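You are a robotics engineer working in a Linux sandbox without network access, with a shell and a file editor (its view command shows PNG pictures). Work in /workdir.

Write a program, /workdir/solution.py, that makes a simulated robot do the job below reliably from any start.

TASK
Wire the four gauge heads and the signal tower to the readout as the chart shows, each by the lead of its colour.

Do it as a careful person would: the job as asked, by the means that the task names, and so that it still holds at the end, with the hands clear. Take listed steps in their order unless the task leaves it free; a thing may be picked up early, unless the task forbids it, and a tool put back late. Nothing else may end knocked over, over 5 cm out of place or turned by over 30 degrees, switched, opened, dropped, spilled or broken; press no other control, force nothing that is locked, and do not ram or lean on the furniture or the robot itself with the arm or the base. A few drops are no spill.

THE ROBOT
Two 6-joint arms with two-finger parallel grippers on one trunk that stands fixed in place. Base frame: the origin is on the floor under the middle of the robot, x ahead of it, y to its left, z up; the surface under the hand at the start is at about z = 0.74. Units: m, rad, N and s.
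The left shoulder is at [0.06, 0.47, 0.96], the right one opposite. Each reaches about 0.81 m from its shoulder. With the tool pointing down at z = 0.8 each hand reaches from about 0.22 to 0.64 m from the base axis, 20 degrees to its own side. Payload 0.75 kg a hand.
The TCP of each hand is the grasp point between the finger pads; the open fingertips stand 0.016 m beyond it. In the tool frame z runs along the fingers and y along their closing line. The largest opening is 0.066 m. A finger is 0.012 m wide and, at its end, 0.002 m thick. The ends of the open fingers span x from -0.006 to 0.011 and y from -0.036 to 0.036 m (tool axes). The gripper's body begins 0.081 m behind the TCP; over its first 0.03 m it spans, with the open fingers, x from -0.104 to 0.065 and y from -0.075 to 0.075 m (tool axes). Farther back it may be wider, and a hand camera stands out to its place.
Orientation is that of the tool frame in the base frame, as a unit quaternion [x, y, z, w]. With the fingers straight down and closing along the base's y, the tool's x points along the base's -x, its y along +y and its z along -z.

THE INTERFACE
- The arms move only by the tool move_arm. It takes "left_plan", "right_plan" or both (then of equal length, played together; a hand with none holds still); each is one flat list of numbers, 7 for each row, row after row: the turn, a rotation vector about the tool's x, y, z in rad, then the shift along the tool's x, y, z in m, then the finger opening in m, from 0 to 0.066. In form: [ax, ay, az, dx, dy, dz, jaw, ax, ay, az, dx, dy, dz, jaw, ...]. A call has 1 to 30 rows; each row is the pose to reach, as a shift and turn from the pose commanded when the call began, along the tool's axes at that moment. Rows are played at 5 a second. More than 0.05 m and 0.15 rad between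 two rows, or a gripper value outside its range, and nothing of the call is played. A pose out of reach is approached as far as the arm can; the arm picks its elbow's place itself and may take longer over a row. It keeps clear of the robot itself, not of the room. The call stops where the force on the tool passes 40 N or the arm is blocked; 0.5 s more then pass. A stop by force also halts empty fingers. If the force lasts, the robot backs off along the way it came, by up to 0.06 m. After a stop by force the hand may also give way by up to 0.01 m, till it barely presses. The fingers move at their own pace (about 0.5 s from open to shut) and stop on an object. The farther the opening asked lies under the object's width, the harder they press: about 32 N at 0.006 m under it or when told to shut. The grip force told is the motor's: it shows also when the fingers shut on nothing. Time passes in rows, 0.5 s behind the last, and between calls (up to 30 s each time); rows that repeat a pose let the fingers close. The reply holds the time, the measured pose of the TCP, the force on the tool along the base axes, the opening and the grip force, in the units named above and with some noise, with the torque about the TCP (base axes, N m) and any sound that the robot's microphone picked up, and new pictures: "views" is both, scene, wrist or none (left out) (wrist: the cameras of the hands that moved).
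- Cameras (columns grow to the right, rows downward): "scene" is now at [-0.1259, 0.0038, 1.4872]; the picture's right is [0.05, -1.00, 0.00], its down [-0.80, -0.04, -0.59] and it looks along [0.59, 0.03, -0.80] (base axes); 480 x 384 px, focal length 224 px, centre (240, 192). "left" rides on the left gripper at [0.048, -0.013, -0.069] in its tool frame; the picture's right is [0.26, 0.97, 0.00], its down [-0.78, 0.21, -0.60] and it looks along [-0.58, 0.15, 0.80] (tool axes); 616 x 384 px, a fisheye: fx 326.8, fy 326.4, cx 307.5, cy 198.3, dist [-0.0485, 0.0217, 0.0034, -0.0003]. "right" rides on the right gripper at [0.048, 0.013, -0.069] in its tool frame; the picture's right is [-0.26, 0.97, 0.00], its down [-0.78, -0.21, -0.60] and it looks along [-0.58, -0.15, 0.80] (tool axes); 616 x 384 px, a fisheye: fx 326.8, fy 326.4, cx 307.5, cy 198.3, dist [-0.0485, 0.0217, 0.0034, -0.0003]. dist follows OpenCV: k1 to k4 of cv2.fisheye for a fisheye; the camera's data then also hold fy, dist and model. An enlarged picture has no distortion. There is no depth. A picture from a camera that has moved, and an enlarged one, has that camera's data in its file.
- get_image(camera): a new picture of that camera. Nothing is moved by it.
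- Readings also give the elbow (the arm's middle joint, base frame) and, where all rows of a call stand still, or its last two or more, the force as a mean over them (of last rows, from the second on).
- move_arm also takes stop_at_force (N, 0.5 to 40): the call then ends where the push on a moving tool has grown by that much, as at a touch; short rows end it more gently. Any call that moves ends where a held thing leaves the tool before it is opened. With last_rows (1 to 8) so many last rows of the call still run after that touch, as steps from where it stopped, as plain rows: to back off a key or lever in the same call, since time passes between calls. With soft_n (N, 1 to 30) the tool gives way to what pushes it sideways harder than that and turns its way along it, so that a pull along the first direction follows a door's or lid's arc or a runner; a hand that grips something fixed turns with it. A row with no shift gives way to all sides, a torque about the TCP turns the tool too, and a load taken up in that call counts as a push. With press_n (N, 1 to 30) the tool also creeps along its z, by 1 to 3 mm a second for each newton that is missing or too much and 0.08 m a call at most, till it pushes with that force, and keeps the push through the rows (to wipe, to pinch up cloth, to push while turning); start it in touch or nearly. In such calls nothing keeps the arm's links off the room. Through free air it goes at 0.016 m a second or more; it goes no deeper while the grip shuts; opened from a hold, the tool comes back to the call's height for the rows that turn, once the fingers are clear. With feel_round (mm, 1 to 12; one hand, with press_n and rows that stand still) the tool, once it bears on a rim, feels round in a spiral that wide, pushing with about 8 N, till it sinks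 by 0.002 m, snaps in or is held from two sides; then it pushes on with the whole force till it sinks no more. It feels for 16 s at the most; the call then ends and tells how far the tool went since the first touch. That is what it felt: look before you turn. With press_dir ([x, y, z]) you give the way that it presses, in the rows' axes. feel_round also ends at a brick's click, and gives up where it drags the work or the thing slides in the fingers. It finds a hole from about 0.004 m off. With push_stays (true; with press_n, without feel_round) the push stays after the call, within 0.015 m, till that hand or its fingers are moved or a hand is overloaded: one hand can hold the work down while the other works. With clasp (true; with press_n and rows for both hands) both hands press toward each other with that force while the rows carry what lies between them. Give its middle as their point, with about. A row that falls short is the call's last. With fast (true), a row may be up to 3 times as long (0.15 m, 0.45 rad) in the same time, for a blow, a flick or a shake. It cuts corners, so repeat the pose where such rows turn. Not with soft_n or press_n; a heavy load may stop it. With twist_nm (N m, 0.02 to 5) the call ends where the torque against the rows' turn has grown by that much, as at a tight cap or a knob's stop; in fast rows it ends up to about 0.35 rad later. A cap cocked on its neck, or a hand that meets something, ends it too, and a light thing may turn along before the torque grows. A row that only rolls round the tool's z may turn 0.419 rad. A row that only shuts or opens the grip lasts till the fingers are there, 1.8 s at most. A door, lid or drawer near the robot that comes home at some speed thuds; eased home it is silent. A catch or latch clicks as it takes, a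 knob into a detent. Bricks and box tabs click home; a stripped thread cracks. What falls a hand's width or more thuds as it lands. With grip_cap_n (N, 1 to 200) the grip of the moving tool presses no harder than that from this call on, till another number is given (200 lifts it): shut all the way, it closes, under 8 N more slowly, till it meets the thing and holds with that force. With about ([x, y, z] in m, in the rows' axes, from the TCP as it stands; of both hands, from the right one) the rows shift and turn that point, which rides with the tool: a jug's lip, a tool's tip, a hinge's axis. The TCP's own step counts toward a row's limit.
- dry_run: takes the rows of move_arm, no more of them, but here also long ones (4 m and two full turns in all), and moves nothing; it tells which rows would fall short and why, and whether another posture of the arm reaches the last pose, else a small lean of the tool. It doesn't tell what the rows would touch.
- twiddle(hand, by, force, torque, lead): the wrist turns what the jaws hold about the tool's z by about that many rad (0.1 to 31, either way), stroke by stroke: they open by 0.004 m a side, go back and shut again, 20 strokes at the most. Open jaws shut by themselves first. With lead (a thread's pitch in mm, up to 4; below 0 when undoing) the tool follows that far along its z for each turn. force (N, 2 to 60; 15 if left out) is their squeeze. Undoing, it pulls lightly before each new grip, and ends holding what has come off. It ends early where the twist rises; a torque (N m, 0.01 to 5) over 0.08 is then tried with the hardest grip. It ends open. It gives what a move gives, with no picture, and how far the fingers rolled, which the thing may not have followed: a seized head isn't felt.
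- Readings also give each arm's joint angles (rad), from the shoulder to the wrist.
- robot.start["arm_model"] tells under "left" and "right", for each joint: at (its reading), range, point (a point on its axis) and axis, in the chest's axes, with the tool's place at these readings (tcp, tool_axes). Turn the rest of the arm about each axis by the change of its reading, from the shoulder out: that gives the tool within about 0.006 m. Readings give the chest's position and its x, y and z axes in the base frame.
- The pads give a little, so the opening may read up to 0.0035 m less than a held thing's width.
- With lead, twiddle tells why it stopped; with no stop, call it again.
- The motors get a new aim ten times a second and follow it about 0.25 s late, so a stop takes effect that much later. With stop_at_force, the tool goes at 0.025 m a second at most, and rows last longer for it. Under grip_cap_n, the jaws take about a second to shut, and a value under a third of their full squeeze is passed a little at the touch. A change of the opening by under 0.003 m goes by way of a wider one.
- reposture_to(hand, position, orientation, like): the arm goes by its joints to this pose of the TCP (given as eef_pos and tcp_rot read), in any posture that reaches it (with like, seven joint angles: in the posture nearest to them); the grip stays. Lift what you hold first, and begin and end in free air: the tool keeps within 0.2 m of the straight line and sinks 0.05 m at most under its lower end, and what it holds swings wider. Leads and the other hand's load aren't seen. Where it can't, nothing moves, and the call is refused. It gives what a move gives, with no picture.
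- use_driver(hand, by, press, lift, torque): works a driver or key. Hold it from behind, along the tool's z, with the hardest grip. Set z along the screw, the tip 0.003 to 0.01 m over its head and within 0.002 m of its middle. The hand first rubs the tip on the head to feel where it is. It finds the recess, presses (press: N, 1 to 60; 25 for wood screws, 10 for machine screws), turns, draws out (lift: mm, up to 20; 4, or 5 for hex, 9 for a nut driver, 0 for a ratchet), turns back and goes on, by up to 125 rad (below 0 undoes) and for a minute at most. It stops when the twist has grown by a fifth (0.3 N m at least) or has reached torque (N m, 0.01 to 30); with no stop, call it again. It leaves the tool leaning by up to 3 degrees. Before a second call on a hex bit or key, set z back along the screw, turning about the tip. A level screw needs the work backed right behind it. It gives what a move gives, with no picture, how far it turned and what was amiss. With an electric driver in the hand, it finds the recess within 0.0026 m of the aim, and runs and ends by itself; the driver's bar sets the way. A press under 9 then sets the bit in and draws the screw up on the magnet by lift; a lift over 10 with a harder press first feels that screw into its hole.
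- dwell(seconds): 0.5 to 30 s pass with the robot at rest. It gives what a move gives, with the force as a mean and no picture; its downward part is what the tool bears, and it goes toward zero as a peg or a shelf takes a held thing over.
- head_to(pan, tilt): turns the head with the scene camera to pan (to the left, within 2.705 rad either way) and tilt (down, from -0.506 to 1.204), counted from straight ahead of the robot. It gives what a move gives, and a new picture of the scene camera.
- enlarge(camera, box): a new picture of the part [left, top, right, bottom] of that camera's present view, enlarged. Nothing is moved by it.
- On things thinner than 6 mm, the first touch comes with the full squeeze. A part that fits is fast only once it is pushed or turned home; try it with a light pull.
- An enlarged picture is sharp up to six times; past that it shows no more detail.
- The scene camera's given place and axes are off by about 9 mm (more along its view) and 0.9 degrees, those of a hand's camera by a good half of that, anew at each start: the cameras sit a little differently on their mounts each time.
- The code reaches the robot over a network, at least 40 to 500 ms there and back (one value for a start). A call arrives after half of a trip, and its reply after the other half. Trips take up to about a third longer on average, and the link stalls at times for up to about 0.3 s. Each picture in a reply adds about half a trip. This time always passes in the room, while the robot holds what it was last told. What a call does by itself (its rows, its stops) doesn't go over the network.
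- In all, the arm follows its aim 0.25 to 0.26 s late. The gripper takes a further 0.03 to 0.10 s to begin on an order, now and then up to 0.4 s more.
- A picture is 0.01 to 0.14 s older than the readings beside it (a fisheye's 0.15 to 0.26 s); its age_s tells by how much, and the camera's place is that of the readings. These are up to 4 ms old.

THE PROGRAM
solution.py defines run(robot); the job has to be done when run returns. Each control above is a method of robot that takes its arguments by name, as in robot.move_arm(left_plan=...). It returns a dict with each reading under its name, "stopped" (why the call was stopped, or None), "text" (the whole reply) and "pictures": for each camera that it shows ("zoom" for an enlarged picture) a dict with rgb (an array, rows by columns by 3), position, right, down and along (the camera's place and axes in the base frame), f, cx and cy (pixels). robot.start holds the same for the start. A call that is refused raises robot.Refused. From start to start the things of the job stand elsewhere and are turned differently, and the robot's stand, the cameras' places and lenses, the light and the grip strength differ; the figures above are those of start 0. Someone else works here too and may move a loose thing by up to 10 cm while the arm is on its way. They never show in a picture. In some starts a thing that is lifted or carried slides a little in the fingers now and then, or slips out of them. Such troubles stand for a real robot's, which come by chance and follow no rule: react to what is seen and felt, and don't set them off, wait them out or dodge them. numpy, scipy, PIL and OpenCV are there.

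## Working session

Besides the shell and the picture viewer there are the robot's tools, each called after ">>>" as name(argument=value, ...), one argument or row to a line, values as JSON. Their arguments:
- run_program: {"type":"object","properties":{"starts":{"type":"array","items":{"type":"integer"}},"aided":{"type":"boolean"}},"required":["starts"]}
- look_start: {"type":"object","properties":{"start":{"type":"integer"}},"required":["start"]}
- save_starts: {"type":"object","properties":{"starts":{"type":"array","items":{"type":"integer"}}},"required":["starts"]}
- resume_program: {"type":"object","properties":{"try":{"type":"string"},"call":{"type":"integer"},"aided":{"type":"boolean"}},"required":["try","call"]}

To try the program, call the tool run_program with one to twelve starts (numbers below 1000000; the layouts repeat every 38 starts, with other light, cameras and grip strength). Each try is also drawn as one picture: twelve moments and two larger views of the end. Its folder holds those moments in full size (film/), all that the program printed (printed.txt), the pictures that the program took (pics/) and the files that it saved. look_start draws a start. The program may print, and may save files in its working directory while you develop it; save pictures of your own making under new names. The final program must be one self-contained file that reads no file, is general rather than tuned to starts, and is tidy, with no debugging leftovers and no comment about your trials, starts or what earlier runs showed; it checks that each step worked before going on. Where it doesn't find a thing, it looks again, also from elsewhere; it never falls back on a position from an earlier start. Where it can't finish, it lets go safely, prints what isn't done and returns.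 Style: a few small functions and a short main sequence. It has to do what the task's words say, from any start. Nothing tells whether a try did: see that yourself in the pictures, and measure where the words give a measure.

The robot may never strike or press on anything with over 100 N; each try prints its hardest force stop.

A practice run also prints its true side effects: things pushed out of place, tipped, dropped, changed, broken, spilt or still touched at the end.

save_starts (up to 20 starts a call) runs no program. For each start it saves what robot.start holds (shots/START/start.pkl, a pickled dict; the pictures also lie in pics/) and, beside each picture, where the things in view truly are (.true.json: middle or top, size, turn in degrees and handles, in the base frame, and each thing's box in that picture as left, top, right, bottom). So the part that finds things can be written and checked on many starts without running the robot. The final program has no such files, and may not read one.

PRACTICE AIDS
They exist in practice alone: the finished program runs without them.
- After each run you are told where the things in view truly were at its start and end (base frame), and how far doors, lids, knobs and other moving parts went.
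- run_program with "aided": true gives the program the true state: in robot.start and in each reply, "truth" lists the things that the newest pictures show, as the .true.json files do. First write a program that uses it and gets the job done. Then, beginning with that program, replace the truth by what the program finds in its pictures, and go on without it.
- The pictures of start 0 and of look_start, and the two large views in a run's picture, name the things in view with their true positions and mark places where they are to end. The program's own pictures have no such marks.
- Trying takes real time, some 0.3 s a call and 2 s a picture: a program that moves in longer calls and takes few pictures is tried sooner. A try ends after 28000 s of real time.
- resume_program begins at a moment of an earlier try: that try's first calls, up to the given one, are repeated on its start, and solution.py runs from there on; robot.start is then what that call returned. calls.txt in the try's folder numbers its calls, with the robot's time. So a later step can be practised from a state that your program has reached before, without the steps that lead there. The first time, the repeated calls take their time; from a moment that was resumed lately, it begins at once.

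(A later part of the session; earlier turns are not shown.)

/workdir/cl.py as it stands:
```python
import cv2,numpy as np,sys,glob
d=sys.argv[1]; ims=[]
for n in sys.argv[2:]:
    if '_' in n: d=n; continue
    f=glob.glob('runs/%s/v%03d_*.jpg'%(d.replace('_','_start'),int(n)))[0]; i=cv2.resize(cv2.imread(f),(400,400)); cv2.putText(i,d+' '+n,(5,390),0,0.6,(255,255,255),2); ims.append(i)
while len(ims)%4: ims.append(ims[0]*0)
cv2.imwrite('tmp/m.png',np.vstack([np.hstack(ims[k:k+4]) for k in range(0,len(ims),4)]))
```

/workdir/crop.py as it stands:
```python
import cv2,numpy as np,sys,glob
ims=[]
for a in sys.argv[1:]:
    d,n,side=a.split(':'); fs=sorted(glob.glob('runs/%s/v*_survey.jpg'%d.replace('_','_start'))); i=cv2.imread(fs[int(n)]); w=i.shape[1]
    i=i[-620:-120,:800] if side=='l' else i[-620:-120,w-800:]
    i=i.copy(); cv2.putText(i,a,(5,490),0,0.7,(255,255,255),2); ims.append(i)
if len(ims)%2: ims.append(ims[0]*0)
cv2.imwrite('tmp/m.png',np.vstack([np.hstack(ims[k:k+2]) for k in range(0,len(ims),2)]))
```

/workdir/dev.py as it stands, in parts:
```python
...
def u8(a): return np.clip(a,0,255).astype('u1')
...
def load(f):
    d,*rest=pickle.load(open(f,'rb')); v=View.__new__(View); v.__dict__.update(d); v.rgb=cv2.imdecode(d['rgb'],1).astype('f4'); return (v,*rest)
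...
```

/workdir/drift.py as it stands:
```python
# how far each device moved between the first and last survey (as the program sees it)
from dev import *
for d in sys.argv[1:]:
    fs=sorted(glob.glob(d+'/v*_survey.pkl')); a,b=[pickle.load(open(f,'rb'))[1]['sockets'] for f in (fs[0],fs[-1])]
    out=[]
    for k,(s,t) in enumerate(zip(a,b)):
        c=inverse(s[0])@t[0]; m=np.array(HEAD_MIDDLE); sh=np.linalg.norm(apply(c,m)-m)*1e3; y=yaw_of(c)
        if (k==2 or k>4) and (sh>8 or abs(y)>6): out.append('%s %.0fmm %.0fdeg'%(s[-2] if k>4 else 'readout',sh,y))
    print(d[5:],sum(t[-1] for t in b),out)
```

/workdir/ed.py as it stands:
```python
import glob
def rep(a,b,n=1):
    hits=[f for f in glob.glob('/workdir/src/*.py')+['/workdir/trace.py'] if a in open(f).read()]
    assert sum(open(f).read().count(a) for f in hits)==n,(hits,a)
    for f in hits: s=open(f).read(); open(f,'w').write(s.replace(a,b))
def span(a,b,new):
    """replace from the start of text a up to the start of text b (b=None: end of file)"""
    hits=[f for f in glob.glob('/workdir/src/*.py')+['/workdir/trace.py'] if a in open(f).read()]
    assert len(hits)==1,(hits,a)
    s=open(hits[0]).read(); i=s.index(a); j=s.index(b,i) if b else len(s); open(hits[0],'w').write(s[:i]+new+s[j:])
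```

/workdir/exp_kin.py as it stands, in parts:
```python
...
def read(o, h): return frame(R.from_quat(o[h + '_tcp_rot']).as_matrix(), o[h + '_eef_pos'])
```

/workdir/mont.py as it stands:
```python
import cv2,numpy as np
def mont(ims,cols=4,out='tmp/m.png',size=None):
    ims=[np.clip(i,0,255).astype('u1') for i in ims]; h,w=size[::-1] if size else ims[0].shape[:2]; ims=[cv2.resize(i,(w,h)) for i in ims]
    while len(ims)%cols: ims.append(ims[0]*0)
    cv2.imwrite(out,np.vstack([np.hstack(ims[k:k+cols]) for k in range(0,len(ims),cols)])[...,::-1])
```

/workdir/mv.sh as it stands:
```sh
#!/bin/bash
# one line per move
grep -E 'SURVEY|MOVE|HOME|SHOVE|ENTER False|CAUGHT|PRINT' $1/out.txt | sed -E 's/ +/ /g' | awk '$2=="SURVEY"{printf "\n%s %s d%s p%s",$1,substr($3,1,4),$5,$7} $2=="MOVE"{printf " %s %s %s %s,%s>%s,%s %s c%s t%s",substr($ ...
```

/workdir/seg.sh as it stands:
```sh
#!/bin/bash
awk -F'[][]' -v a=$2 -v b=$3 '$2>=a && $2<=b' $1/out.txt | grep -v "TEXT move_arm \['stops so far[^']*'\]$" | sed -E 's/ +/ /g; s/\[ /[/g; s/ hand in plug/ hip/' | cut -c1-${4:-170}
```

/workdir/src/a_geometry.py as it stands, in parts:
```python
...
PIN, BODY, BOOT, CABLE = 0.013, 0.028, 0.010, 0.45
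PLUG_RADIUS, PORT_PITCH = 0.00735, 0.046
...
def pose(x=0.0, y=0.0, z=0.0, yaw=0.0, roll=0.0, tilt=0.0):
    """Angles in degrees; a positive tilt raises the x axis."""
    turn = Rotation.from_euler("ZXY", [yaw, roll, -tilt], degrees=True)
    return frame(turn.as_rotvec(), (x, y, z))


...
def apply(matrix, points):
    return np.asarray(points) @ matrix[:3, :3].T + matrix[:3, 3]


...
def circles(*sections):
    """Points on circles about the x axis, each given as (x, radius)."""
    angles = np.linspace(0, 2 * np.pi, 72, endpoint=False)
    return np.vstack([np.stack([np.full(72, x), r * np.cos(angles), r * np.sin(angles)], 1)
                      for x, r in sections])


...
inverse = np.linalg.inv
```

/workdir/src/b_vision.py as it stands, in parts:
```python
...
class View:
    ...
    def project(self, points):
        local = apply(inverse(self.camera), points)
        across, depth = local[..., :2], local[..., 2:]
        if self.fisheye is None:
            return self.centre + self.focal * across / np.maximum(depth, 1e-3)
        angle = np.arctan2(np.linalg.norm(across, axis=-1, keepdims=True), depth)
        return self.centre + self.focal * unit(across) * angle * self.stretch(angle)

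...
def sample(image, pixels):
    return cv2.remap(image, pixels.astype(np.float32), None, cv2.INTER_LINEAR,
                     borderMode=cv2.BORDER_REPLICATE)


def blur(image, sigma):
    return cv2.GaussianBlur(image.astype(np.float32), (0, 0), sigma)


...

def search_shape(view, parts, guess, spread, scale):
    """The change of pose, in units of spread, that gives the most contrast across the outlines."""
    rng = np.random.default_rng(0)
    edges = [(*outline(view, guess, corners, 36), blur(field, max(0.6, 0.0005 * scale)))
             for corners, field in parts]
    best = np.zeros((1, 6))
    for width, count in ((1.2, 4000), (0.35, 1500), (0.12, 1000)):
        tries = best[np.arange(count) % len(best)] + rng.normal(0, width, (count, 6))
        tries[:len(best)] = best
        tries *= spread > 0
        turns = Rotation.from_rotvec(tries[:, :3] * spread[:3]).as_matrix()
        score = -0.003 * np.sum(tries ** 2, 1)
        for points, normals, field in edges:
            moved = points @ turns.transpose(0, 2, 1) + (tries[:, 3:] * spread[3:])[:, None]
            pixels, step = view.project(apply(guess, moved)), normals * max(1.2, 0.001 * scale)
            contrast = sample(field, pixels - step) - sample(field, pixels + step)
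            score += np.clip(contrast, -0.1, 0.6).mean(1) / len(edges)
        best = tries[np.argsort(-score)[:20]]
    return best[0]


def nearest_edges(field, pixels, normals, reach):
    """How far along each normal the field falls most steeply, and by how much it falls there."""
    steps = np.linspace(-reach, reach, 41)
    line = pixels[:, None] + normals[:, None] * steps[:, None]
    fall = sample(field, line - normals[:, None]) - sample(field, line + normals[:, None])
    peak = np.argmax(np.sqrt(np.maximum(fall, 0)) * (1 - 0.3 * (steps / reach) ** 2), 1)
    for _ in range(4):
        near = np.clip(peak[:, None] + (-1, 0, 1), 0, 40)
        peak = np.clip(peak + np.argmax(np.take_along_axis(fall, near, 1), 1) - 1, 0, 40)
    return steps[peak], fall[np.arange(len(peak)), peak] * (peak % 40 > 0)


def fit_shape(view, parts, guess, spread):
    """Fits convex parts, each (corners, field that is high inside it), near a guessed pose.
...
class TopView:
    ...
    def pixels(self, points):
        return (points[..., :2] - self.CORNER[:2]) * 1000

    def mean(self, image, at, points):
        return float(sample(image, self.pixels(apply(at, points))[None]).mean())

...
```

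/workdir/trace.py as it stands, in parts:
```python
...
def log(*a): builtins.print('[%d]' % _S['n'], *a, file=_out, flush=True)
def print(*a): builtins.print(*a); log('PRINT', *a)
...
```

View /workdir/tmp/m.png

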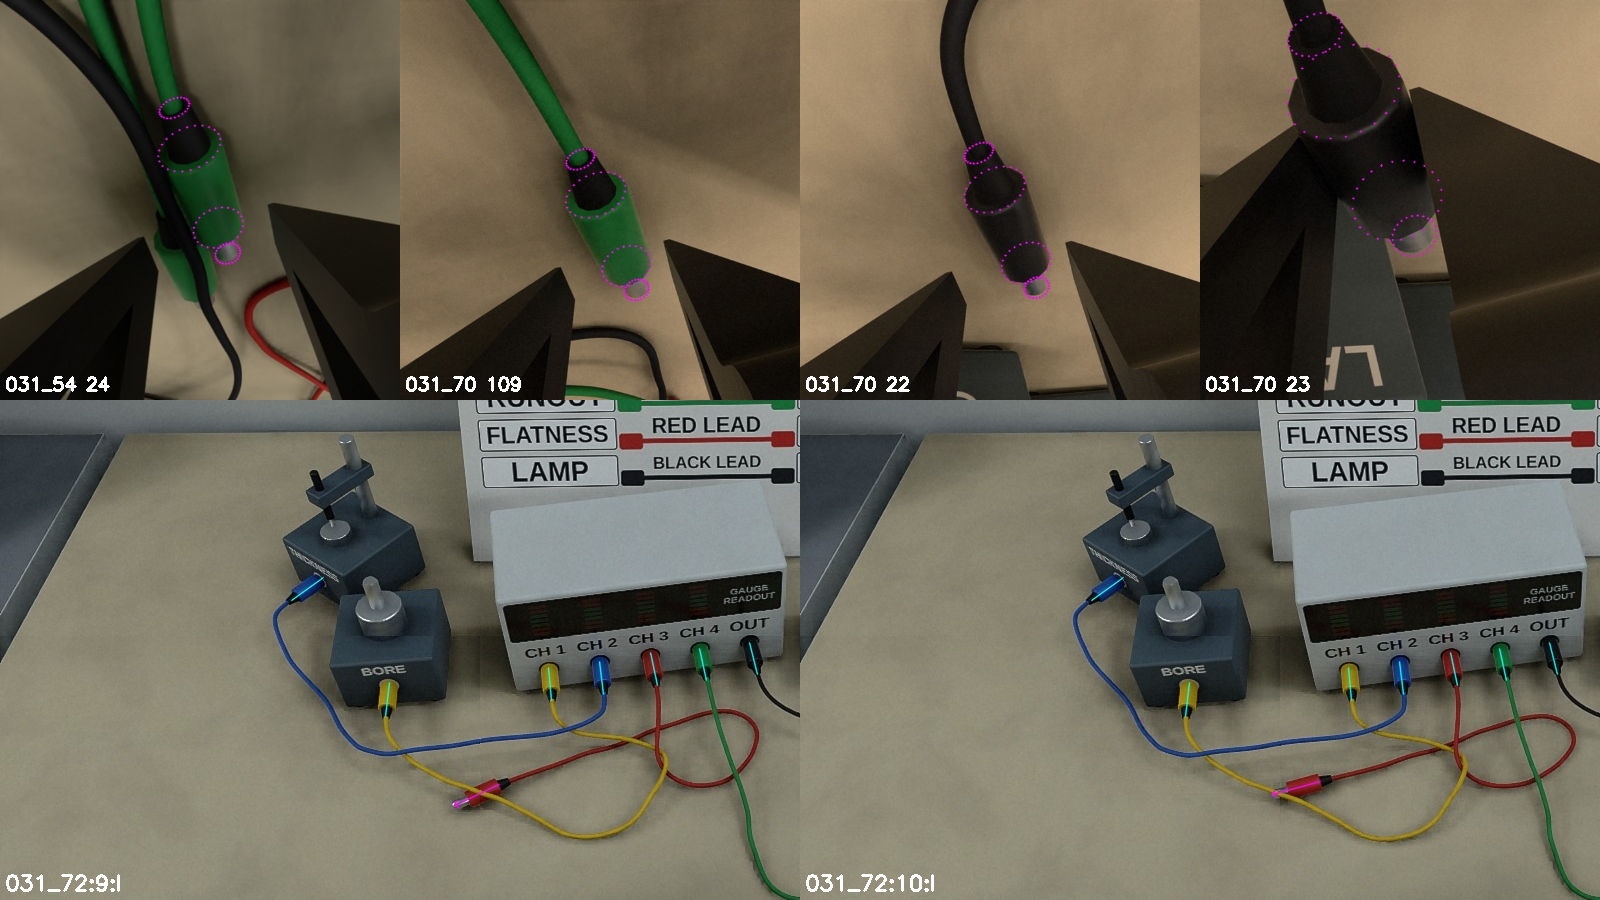

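```bash
cd /workdir && cat > an18.py <<'E'
import glob,re,sys,itertools,numpy as np,collections
C=dict(red='R',yellow='Y',green='G',blue='B',black='K'); rows=[]
for d in sorted(glob.glob('runs/0*')):
    if d[5:8]<(sys.argv[1] if len(sys.argv)>1 else '017'): continue
    try: t=open(d+'/out.txt').read().split('\n')
    except: continue
    order='';ex=collections.Counter();cur=None;pops=0;force=collections.Counter()
    for l in t:
        if ' MOVE ' in l:
            cur=C[l.split()[3]]
            if ' tug ' in l: ex[cur]+=1
        if 'SHOVE' in l: cur=None
        if ' HOME ' in l and ' True ' in l and cur and cur not in order: order+=cur
        if cur and ('CAUGHT' in l or 'holds the' in l or 'not arrive' in l or 'passed its limit' in l and 'PRINT' in l or 'did not find' in l): ex[cur]+=1
        if 'heard: pop' in l: pops+=1
    if len(order)==5: rows.append((d[5:],order,ex,pops))
print(len(rows))
for b in 'RYGBK':
    print(b,' '.join('%s-first: %.2f(%d) vs %.2f(%d);'%(a,np.mean(x:=[min(r[2][b],3) for r in rows if r[1].index(a)<r[1].index(b)] or [0]),len(x),np.mean(y:=[min(r[2][b],3) for r in rows if r[1].index(a)>r[1].index(b)] or [0]),len(y)) for a in 'RYGBK' if a!=b))
print('; '.join('%s %s %s%s'%(r[0].replace('start',''),r[1],''.join('%s%d'%x for x in r[2].items()),' POP'*r[3]) for r in rows if sum(r[2].values())))
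print(collections.Counter(r[1] for r in rows if not sum(r[2].values())))
E
python3 an18.py
```

```text
69
R Y-first: 0.75(24) vs 0.20(45); G-first: 0.42(64) vs 0.00(5); B-first: 0.93(15) vs 0.24(54); K-first: 0.40(68) vs 0.00(1);
Y R-first: 0.29(45) vs 0.33(24); G-first: 0.30(44) vs 0.32(25); B-first: 0.00(1) vs 0.30(69); K-first: 0.31(49) vs 0.30(20);
G R-first: 0.80(5) vs 0.36(64); Y-first: 0.48(25) vs 0.34(44); B-first: 0.50(14) vs 0.36(55); K-first: 0.37(63) vs 0.67(6);
B R-first: 0.41(54) vs 0.20(15); Y-first: 0.36(69) vs 0.00(1); G-first: 0.40(55) vs 0.21(14); K-first: 0.39(57) vs 0.25(12);
K R-first: 3.00(1) vs 0.38(68); Y-first: 0.50(20) vs 0.39(49); G-first: 1.50(6) vs 0.32(63); B-first: 0.58(12) vs 0.39(57);
020_1 YGKRB G1K4R1; 020_18 KGRYB B1; 020_2 KYGBR Y2G2R1; 020_3 YKGBR R2; 020_5 YBGKR G1R1; 020_6 YBGKR B1G2R1; 023_10 KGRYB G1B2; 023_11 KGRYB G1; 023_18 KGRYB Y3; 023_19 KGRYB K1R2Y2; 023_21 YBGRK K7 POP; 023_22 KGRYB G1Y1B5; 023_8 KGRYB Y2; 024_13 YBKGR K1; 024_15 KGRYB K2; 024_24 YBKRG Y3B1; 024_9 YKGRB G1; 026_21 KGRYB K2B1; 026_26 KGRYB K4Y8R3B5; 027_11 KGRYB Y1; 027_21 KGRYB K1; 027_22 KYGRB G1R2; 027_25 YKGRB R1; 027_26 KGYRB K17B2 POP; 027_27 YBKGR R1; 028_26 KYGBR K4; 029_28 YKGRB B1; 029_29 KGRYB Y1; 029_31 YBKGR R1; 029_32 KGRYB G2B1 POP; 029_34 YBGKR B1K3R1; 029_35 KGRYB R1B10; 029_36 KGRYB B1; 029_37 KGRYB R1; 029_46 KGRYB G4; 029_64 KGRYB G2B1; 030_32 KGRYB G1K5B1R1 POP; 030_35 KGRYB B1; 031_41 YBKGR Y6R8 POP POP POP; 031_48 KGRYB B1; 031_54 KRYBG G2; 031_58 KGRYB R1; 031_60 KGRYB G2; 031_70 KRYBG K1G2; 031_72 YBKGR R3; 031_84 KGRYB G2 POP
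Counter({'KGRYB': 18, 'YKGRB': 2, 'YBKRG': 2, 'YGKRB': 1})
```

```bash
cd /workdir && ./mv.sh runs/031_start84 | cut -c1-130; grep -B3 -A1 "heard: pop" runs/031_start84/out.txt | cut -c1-170; for s in 48 54 58 60 62 57 59; do echo -n "== $s"; ./mv.sh runs/031_start$s | grep -v -E 'connect.* t0.[0-9]+ True/[0-9]$' | cut -c1-125; done; python3 drift.py runs/031_* | cut -c1-200
```

```text
[64] v003 d0 p10 shove black !a head in the way did not follow the hand.
[88] v004 d0 p10 shove red
[123] v005 d0 p10 shove black
[159] v006 d0 p10 shove blue
[191] v007 d0 p10 r black connect 394,-292>539,-173 r0.0 c0.8 t0.00 True/2
[223] v016 d1 p9 r black connect 463,-299>589,-443 r24.0 c1.7 t0.04 miss True/1
[261] v030 d2 p7 r green connect 398,-268>492,-279 r0.0 c1.5 t0.08 caught9 True/1
[297] v040 d3 p7 r green connect 382,-283>539,-127 r0.0 c3.5 t0.22 caught-11 True/1
[330] v050 d4 p6 r black connect 452,-384>588,-435 r48.0 c3.0 t0.00 True/1
[369] v060 d4 p6 r red connect 435,33>540,-81 r0.0 c0.8 t0.01 True/1
[400] v069 d5 p5 r red connect 478,24>470,-370 r0.0 c2.4 t0.03 True/1
[431] v078 d6 p4 l yellow connect 449,119>541,10 r-8.0 c0.6 t0.00 True/2
[463] v087 d7 p3 l yellow connect 412,93>505,115 r0.0 c0.6 t0.00 True/2
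[498] v096 d8 p2 r blue connect 320,8>540,-35 r0.0 c1.4 t0.04 True/3
[531] v105 d9 p1 l blue connect 275,15>627,245 r-8.0 c3.9 t0.11 True/1
[563] v114 d10 p0
[307]   CAUGHT -11
[308]     go r 6 (346.5 -326.5 785.9 y49.9 r0.1 t-2.1) err [4.4 9.  3.1] F [10.1, 6.4, -5.1] 0.0137 
[309]   plug v044_green.jpg (363.2 -301.9 785.0 y51.9 r0.4 t-24.7) d (0.0 0.4 -0.3 y0.7 r0.0 t-0.5) f 0.67 hand in plug (-19.7 0.0 -4.6 y-0.7 r0.0 t24.3)
[310] TEXT move_arm ['heard: pop']
[310]     go r 11 (493.1 -126.9 765.4 y-1.2 r0.0 t24.3) err [-4.7 -2.8 -1.6] F [0.1, -0.2, 0.8] 0.0137 
== 48
[66] v003 d0 p10 shove black
[384] v088 d9 p1 r blue tug 354,66>370,-1 r0.0 c5.0 t0.38
[443] v098 d10 p0
== 54
[66] v003 d0 p10 shove black
[154] v022 d2 p8 r green connect 328,-213>495,-206 r-8.0 c4.6 t0.33 !the right arm fell short (stopped in row 1 (right hand):
[372] v079 d8 p1 r green tug 294,-295>285,-384 r0.0 c6.2 t0.76
[465] v098 d10 p0
== 58
[70] v005 d0 p10 shove black
[260] v051 d5 p5 r red connect 433,47>521,-402 r0.0 c2.2 t0.03 !the red plug cannot be pushed in as it is held.
[287] v056 d5 p5 r red hand_over 432,46>400,-360 r0.0 c4.9 t0.02
[311] v060 d5 p5 r red tug 376,-323>365,-275 r0.0 c4.6 t0.24
[333] v061 d5 p5 r red connect 405,-343>521,-402 r0.0 c2.5 t0.04 !the red plug does not lie as it seemed to.
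[349] v064 d5 p5 r red connect 405,-343>521,-402 r-8.0 c5.0 t0.03 !the red plug does not lie as it seemed to.
[363] v066 d5 p5 r red hand_over 405,-343>340,-360 r0.0 c5.8 t0.04 !the red plug does not lie as it seemed to.
[410] v078 d6 p4 l yellow connect 499,153>532,127 r0.0 c1.4 t0.10 miss True/2
[481] v101 d8 p2 r blue hand_over 315,-32>310,150 r0.0 c4.0 t0.01
[568] v123 d10 p0
== 60
[70] v003 d0 p10 shove blue
[99] v004 d0 p10 shove black
[190] v023 d2 p8 r green tug 364,-340>349,-408 r0.0 c4.8 t0.36
[244] v035 d3 p7 r green tug 376,-249>306,-258 r0.0 c7.7 t0.27
[331] v054 d5 p5 l red hand_over 417,41>340,0 r0.0 c6.4 t0.02
[389] v067 d6 p4 l yellow connect 388,200>456,61 r0.0 c1.3 t0.06 miss miss True/1
[531] v113 d10 p0
== 62
[63] v002 d0 p10 shove blue
[127] v012 d1 p9 l yellow connect 377,242>563,113 r0.0 c0.9 t0.00 !the left arm fell short (stopped in row 11 (left hand): th
[252] v049 d4 p6 r black connect 416,-199>499,-387 r0.0 c0.8 t0.00 miss True/1
[357] v081 d7 p3 l red connect 481,1>549,22 r-8.0 c2.7 t0.01 !the red plug does not lie as it seemed to.
[371] v083 d7 p3 r red hand_over 481,1>430,0 r0.0 c3.5 t0.01 !the right arm fell short (stopped in row 8 (right hand): the
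[459] v105 d9 p1 r green connect 300,-192>543,-22 r8.0 c1.6 t0.00 miss miss True/2
[505] v124 d10 p0
== 57
[66] v003 d0 p10 shove blue
[105] v004 d0 p10 shove blue
[138] v005 d0 p10 shove red
[172] v006 d0 p10 shove black
[237] v016 d1 p9 r black connect 484,-155>629,-352 r24.0 c3.7 t0.00 !the black plug cannot be pushed in as it is held.
[266] v025 d1 p9 r black hand_over 487,-151>430,-360 r0.0 c5.2 t0.00
[573] v110 d10 p0
== 59
[74] v005 d0 p10 shove red
[110] v006 d0 p10 shove red
[144] v007 d0 p10 shove red
[231] v026 d2 p8 shove red
[394] v063 d6 p4 l yellow connect 425,145>486,182 r0.0 c0.6 t0.03 miss !the yellow plug cannot be pushed in as it is held.
[527] v100 d9 p1 r blue hand_over 282,4>370,120 r0.0 c3.9 t0.00
[582] v113 d10 p0
031_start102 1 ['black 25mm -2deg', 'red 38mm -23deg']
031_start41 9 ['readout 50mm 37deg', 'blue 34mm 16deg', 'yellow 16mm 39deg', 'red 27mm -16deg']
031_start48 10 ['black 29mm 17deg']
031_start54 10 ['black 11mm 15deg']
031_start57 10 ['blue 36mm -17deg', 'red 13mm 8deg', 'black 37mm 24deg']
031_start58 10 ['black 34mm 15deg']
031_start59 10 ['red 41mm -9deg']
031_start60 10 ['blue 30mm -14deg', 'black 39mm 21deg']
031_start62 10 ['blue 34mm -23deg']
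031_start70 10 []
031_start72 10 []
031_start84 10 ['blue 32mm -16deg', 'red 25mm -3deg', 'black 37mm 10deg']
```

```bash
cd /workdir && python3 cl.py 031_84 42 43 44 45 031_84 33 34 031_72 87 88; cp tmp/m.png tmp/a.png; python3 crop.py 031_84:7:r 031_84:8:r; python3 -c "
import cv2,numpy as np
cv2.imwrite('tmp/m.png',cv2.resize(np.vstack([cv2.imread('tmp/a.png'),cv2.imread('tmp/m.png')]),None,fx=.85,fy=.85,interpolation=cv2.INTER_AREA))"; ./seg.sh runs/031_start84 302 311 150
```

```text
[302] plug v042_green.jpg (385.0 -280.6 745.5 y50.1 r-0.0 t2.4) d (0.3 -0.6 -0.1 y-0.2 r-0.0 t-0.1) f 0.74 hip (-19.7 3.5 14.0 y0.4 r0.1 t23.0)
[303] go r 1 (372.0 -296.1 749.3 y50.1 r-0.0 t25.4) err [-0.3 0.7 -0.2] F [-1.1, -1.2, 1.5] 0.0297 
[304] go r 1 (372.3 -295.8 740.3 y50.1 r-0.0 t25.4) err [-1.1 0.4 -0.1] F [-3.8, -2.7, 4.2] 0.0297 
[306] go r 3 (371.2 -297.0 780.2 y50.1 r-0.0 t25.4) err [-1.3 0.7 -2.9] F [2.0, 0.8, -3.3] 0.0137 
[307] plug v043_green.jpg (382.6 -281.4 782.5 y50.1 r0.0 t1.3) d (-0.2 -0.1 0.1 y0.0 r0.0 t-0.8) f 0.67 hip (-19.7 0.1 -4.8 y-0.0 r0.0 t23.8)
[307] CAUGHT -11
[308] go r 6 (346.5 -326.5 785.9 y49.9 r0.1 t-2.1) err [4.4 9. 3.1] F [10.1, 6.4, -5.1] 0.0137 
[309] plug v044_green.jpg (363.2 -301.9 785.0 y51.9 r0.4 t-24.7) d (0.0 0.4 -0.3 y0.7 r0.0 t-0.5) f 0.67 hip (-19.7 0.0 -4.6 y-0.7 r0.0 t24.3)
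[310] TEXT move_arm ['heard: pop']
[310] go r 11 (493.1 -126.9 765.4 y-1.2 r0.0 t24.3) err [-4.7 -2.8 -1.6] F [0.1, -0.2, 0.8] 0.0137 
[311] plug v045_green.jpg (507.8 -129.8 769.1 y-0.5 r-0.7 t0.8) d (-0.3 -0.1 0.8 y-0.1 r0.0 t1.0) f 0.69 hip (-19.5 0.1 -5.1 y-0.7 r-0.0 t23.3)
[311] ring1 v046_ring.jpg (541.4 -126.2 769.5 y-0.5 r0.0 t-0.0) d (1.6 1.1 -0.5 y0.0 r0.0 t-0.0) f 0.65
[311] ring1 v047_ring.jpg (542.0 -126.3 769.1 y-1.0 r0.0 t-0.0) d (2.2 1.0 -0.9 y-0.5 r0.0 t-0.0) f 0.65
```

View /workdir/tmp/m.png

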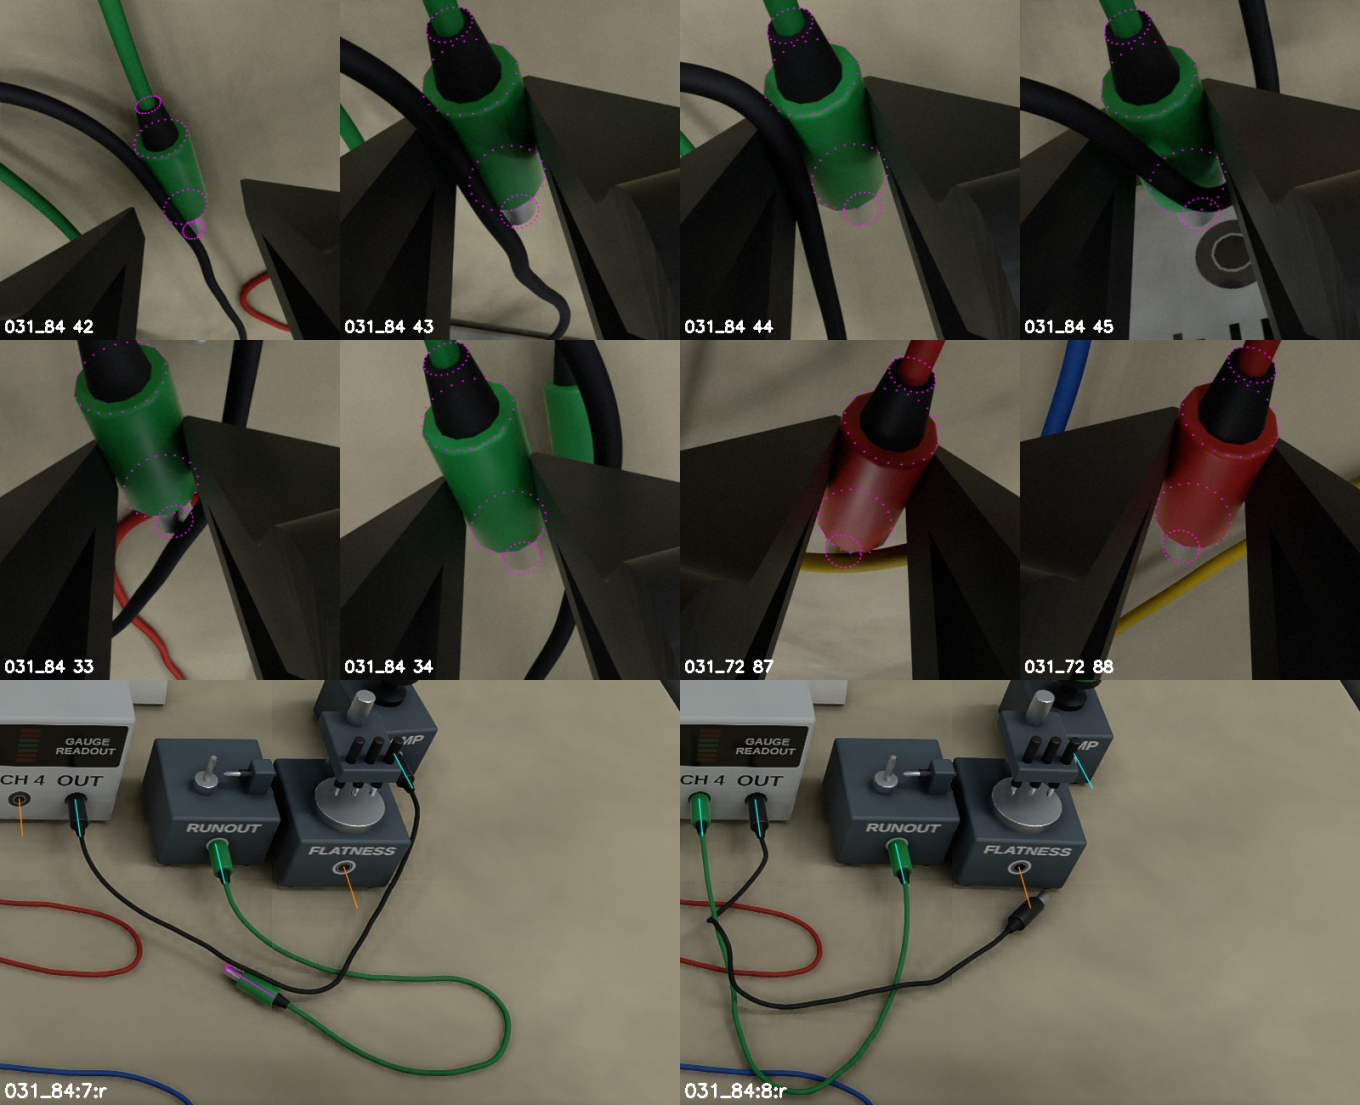

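```bash
cd /workdir && cp -r src src_031 && cat > tmp/e.py <<'E'
from ed import *
rep('''def search_shape(view, parts, guess, spread, scale):''','''def fall_across(field, pixels, steps):
    """By how much a field falls across each pixel; for a field of colours, any change counts."""
    fall = sample(field, pixels - steps) - sample(field, pixels + steps)
    return fall if field.ndim == 2 else np.linalg.norm(fall, axis=-1)


def search_shape(view, parts, guess, spread, scale):''')
rep('''            pixels, step = view.project(apply(guess, moved)), normals * max(1.2, 0.001 * scale)
            contrast = sample(field, pixels - step) - sample(field, pixels + step)
''','''            contrast = fall_across(field, view.project(apply(guess, moved)), normals * max(1.2, 0.001 * scale))
''')
rep('''    line = pixels[:, None] + normals[:, None] * steps[:, None]
    fall = sample(field, line - normals[:, None]) - sample(field, line + normals[:, None])
''','''    fall = fall_across(field, pixels[:, None] + normals[:, None] * steps[:, None], normals[:, None])
''')
E
PYTHONPATH=. python3 tmp/e.py; cat > t41.py <<'E'
from dev import *
import re
fs=[]
for d in sorted(glob.glob('runs/02[89]*')+glob.glob('runs/03*')):
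    L=open(d+'/out.txt').read().split('\n'); k=0
    for a,b in zip(L,L[1:]):
        m=re.search(r'plug (v\d+_black)',a)
        if m and 'ring2' in b and k<2: fs.append(d+'/'+m[1]+'.pkl'); k+=1
bevel = 0.0007
body = circles((0, PLUG_RADIUS - bevel), (-bevel, PLUG_RADIUS),(bevel - BODY, PLUG_RADIUS), (-BODY, PLUG_RADIUS - bevel))
boot = circles((-BODY, 0.0051), (-BODY - BOOT, 0.0032))
pin = circles((0.006,.004),(PIN-.0012,.004),(PIN,.003))
def variant(name):
    def fit(view,guess,spread):
        dark = -0.6 * np.log(view.rgb.max(2) + 12)
        if name=='old': return fit_shape(view,[(body,dark),(boot,dark)],guess,spread)
        un=blur(np.log(view.rgb+12),1.0)*float(name[1:])
        if name[0]=='u': return fit_shape(view,[(body,un),(boot,dark)],guess,spread)
        if name[0]=='p': return fit_shape(view,[(body,un),(boot,dark),(pin,un)],guess,spread)
        if name[0]=='q': return fit_shape(view,[(body,dark),(boot,dark),(pin,un)],guess,spread)
    return fit
def sp(d): return (0, 0.07 * d, 0.03, 0.003 * d, 0.001, 0.002 * d)
if __name__=='__main__':
  print(len(fs))
  for name in sys.argv[1:]:
    fit=variant(name); R=[];ims=[];F=[]
    for f in fs:
        v,c,g,s,at,hand=load(f); out=[]
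        for dx,dt,d in ((0,0,1),(0,0,2.5),(.002,8,2.5),(-.002,-8,2.5)):
            out.append(fit(v,g@pose(-.02,tilt=dt)@pose(.02+dx),sp(d)))
        tips=np.array([apply(inverse(at)@a,(PIN,0,0)) for a,_ in out])*1e3
        R.append(np.linalg.norm(tips-np.median(tips,0),axis=1)); F.append([x for _,x in out])
        im=u8(255*(v.rgb/255)**.6).copy()
        for (a,_),col in zip(out,((255,0,255),(0,255,0),(255,255,0),(0,255,255))):
            for p in v.project(apply(a,circles((0,PLUG_RADIUS),(PIN,.004))[::4])): cv2.circle(im,tuple(int(x) for x in p),1,col,-1)
        ims.append(im)
    R=np.array(R); print(name,'>1.5mm',(R>1.5).sum(0),'>3',(R>3).sum(0),'median',np.median(R,0),'found',np.percentile(F,(2,10,50)))
    mont([ims[k] for k in np.argsort(-R.max(1))[:8]],4,out='tmp/%s.png'%name,size=(380,380))
E
time (python3 t41.py old u0.4 & python3 t41.py p0.4 q0.6; wait)
```

```text
64
old >1.5mm [20  9 11 32] >3 [ 5  1  4 15] median [0.721 0.3   0.321 1.507] found [0.507 0.559 0.674]
u0.4 >1.5mm [10  8  8 23] >3 [ 4  1  5 15] median [0.039 0.049 0.095 0.656] found [0.556 0.59  0.74 ]
64
p0.4 >1.5mm [47 25 34 27] >3 [41 22 29 21] median [6.838 0.692 2.357 0.893] found [0.386 0.444 0.537]
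q0.6 >1.5mm [41 20 28 22] >3 [38 14 22 14] median [6.603 0.416 0.657 0.433] found [0.408 0.458 0.532]
real	1m10.057s
user	1m44.140s
sys	0m12.153s
```

```bash
cd /workdir && python3 -c "
import cv2,numpy as np
cv2.imwrite('tmp/m.png',np.vstack([cv2.imread('tmp/u0.4.png'),cv2.imread('tmp/p0.4.png')[:380]]))"
```

```text
(no output)
```

View /workdir/tmp/m.png

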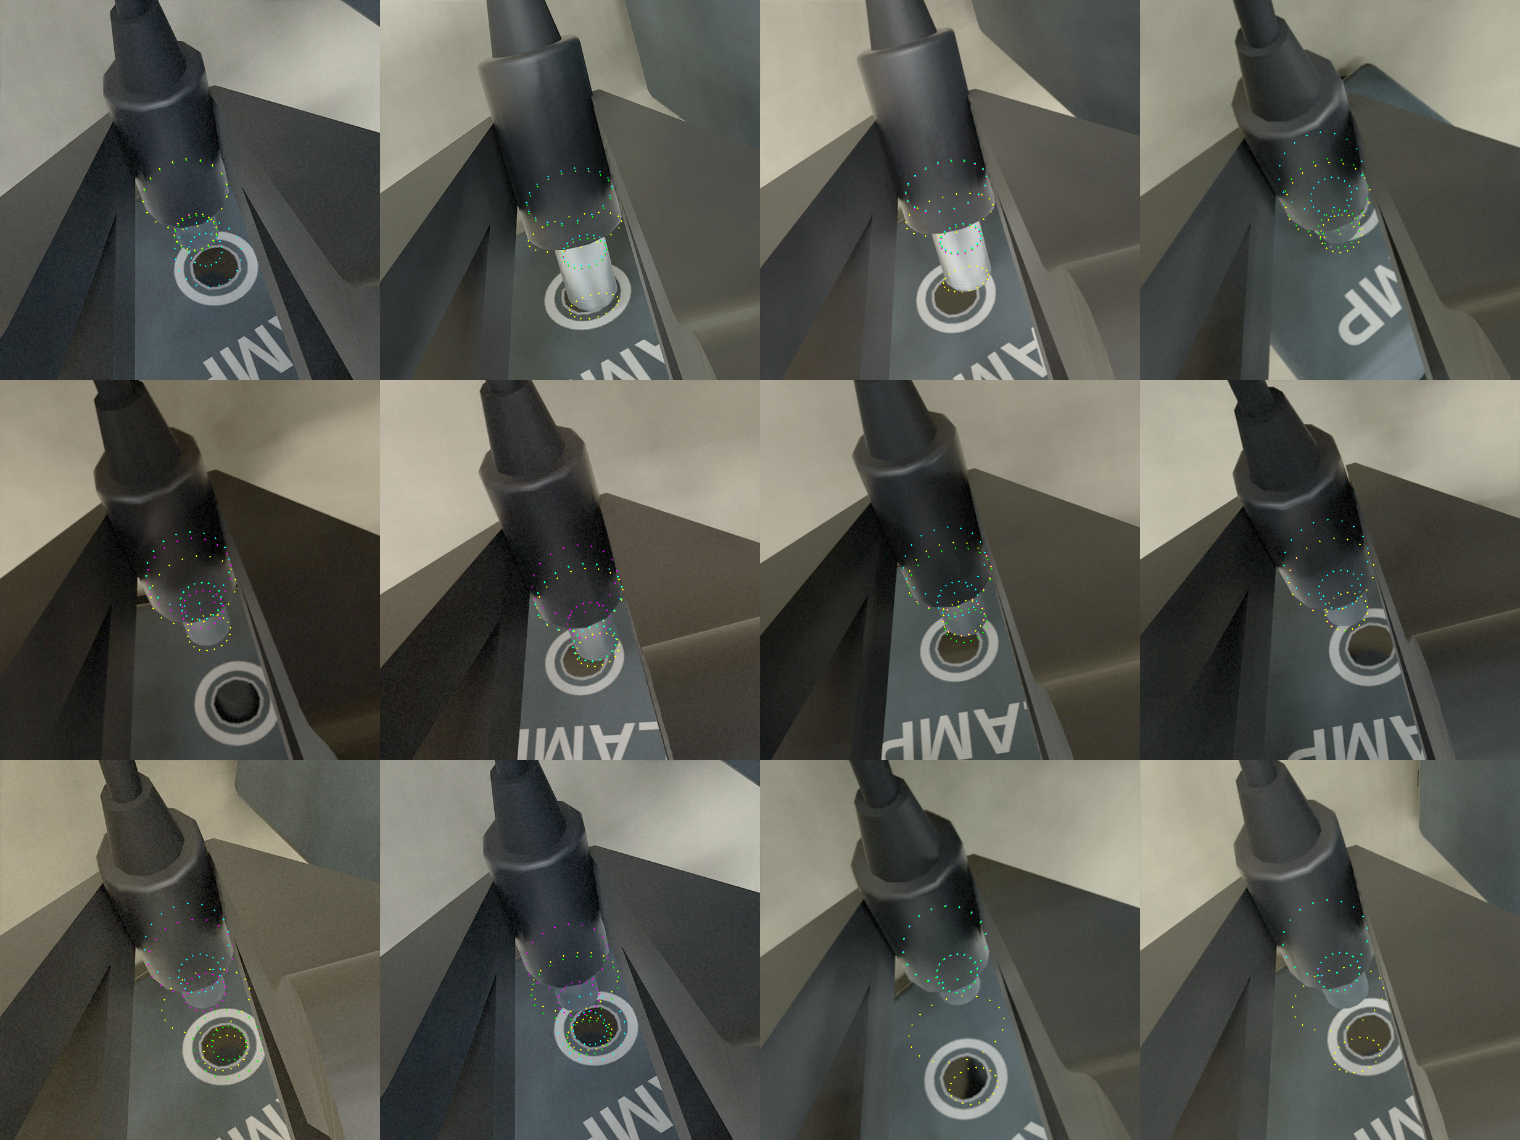

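```bash
cd /workdir && python3 - <<'E'
s=open('t41.py').read()
s=s.replace("        un=blur(np.log(view.rgb+12),1.0)*float(name[1:])\n","""        if name[0]=='h':
            g,sg,s0=map(float,name[1:].split('_')); l=np.log(view.rgb+12); un=(blur(l,s0)-blur(l,sg))*g
            return fit_shape(view,[(body,un),(boot,dark)],guess,spread)
        un=blur(np.log(view.rgb+12),1.0)*float(name[1:])
""")
open('t41.py','w').write(s)
E
time (python3 t41.py h0.5_8_1 h1_6_1.5  & python3 t41.py h1_10_1.5 u1.0; wait)
```

```text
64
h1_10_1.5 >1.5mm [ 3  4 13 16] >3 [0 2 9 9] median [0.025 0.022 0.03  0.033] found [0.572 0.646 0.785]
u1.0 >1.5mm [20 16 16 24] >3 [14  5  6 17] median [0.347 0.201 0.331 0.72 ] found [0.57  0.618 0.743]
64
h0.5_8_1 >1.5mm [ 2  2 12 20] >3 [ 0  0  7 14] median [0.013 0.012 0.022 0.024] found [0.521 0.604 0.771]
h1_6_1.5 >1.5mm [ 3  5 11 20] >3 [ 2  2  9 14] median [0.014 0.024 0.024 0.069] found [0.535 0.625 0.778]
real	0m56.813s
user	1m40.773s
sys	0m9.435s
```

```bash
cd /workdir && cat > t42.py <<'E'
from t41 import *
fit=variant(sys.argv[1]); ims=[]; bad=0
for f in fs:
    v,c,g,s,at,hand=load(f); out=[fit(v,g@pose(-.02,tilt=dt)@pose(.02+dx),sp(d)) for dx,dt,d in ((0,0,1),(0,0,2.5),(.002,8,2.5),(-.002,-8,2.5))]
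    tips=np.array([apply(inverse(at)@a,(PIN,0,0)) for a,_ in out])*1e3; F=np.array([x for _,x in out]); k=F.argmax()
    e=np.linalg.norm(tips-tips[k],axis=1); o=np.linalg.norm(tips[k]-(13,0,0))
    if e[0]>1.5 or o>2.5:
        print(f[5:-10],e.round(1),F.round(2),'old off %.1f'%o)
        im=u8(255*(v.rgb/255)**.6).copy()
        for a,col in zip((at,out[0][0],out[k][0]),((255,0,0),(255,0,255),(0,255,0))):
            for p in v.project(apply(a,circles((0,PLUG_RADIUS),(PIN,.004))[::4])): cv2.circle(im,tuple(int(x) for x in p),1,col,-1)
        ims.append(im[100:360,70:330])
mont(ims[:15],5,size=(300,300))
E
python3 t42.py h0.7_10_1.2
```

```text
029_start34/v113 [ 4.   3.3  0.  10.4] [0.66 0.67 0.78 0.58] old off 7.5
029_start37/v008 [0. 0. 0. 0.] [0.83 0.82 0.81 0.82] old off 2.9
031_start102/v018 [2. 0. 2. 2.] [0.67 0.69 0.67 0.67] old off 3.0
031_start102/v021 [1.8 0.  1.2 1.8] [0.64 0.68 0.6  0.62] old off 4.8
031_start57/v021 [1.6 1.6 2.6 0. ] [0.56 0.6  0.58 0.62] old off 0.6
031_start70/v032 [0.  0.1 0.  0. ] [0.77 0.75 0.78 0.77] old off 2.7
```

View /workdir/tmp/m.png

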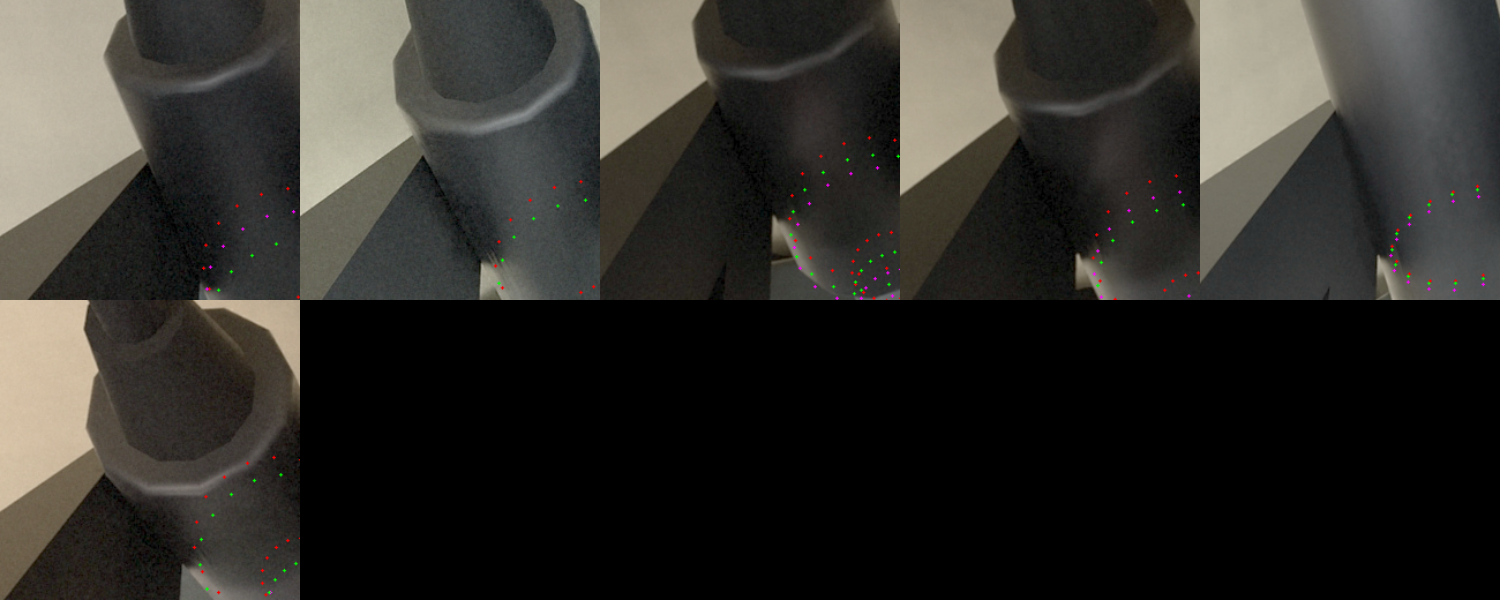

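```bash
cd /workdir && sed -i 's/ims.append(im\[100:360,70:330\])/x,y=v.project(at[:3,3]).astype(int); ims.append(im[y-90:y+170,x-120:x+140])/; s/mont(ims\[:15\],5,size=(300,300))/mont(ims[:12],6,size=(260,260))/; s/o>2.5/o>1.8/' t42.py && python3 t42.py h0.7_10_1.2 | cut -c1-100
```

```text
028_start19/v018 [1.5 1.  0.4 0. ] [0.49 0.59 0.56 0.6 ] old off 2.0
029_start34/v113 [ 4.   3.3  0.  10.4] [0.66 0.67 0.78 0.58] old off 7.5
029_start34/v115 [0.1 0.  3.5 6. ] [0.73 0.76 0.71 0.61] old off 2.4
029_start36/v014 [0. 0. 0. 0.] [0.81 0.81 0.81 0.81] old off 2.4
029_start37/v008 [0. 0. 0. 0.] [0.83 0.82 0.81 0.82] old off 2.9
031_start102/v018 [2. 0. 2. 2.] [0.67 0.69 0.67 0.67] old off 3.0
031_start102/v021 [1.8 0.  1.2 1.8] [0.64 0.68 0.6  0.62] old off 4.8
031_start54/v020 [0. 0. 0. 0.] [0.81 0.81 0.81 0.81] old off 1.9
031_start57/v021 [1.6 1.6 2.6 0. ] [0.56 0.6  0.58 0.62] old off 0.6
031_start70/v032 [0.  0.1 0.  0. ] [0.77 0.75 0.78 0.77] old off 2.7
```

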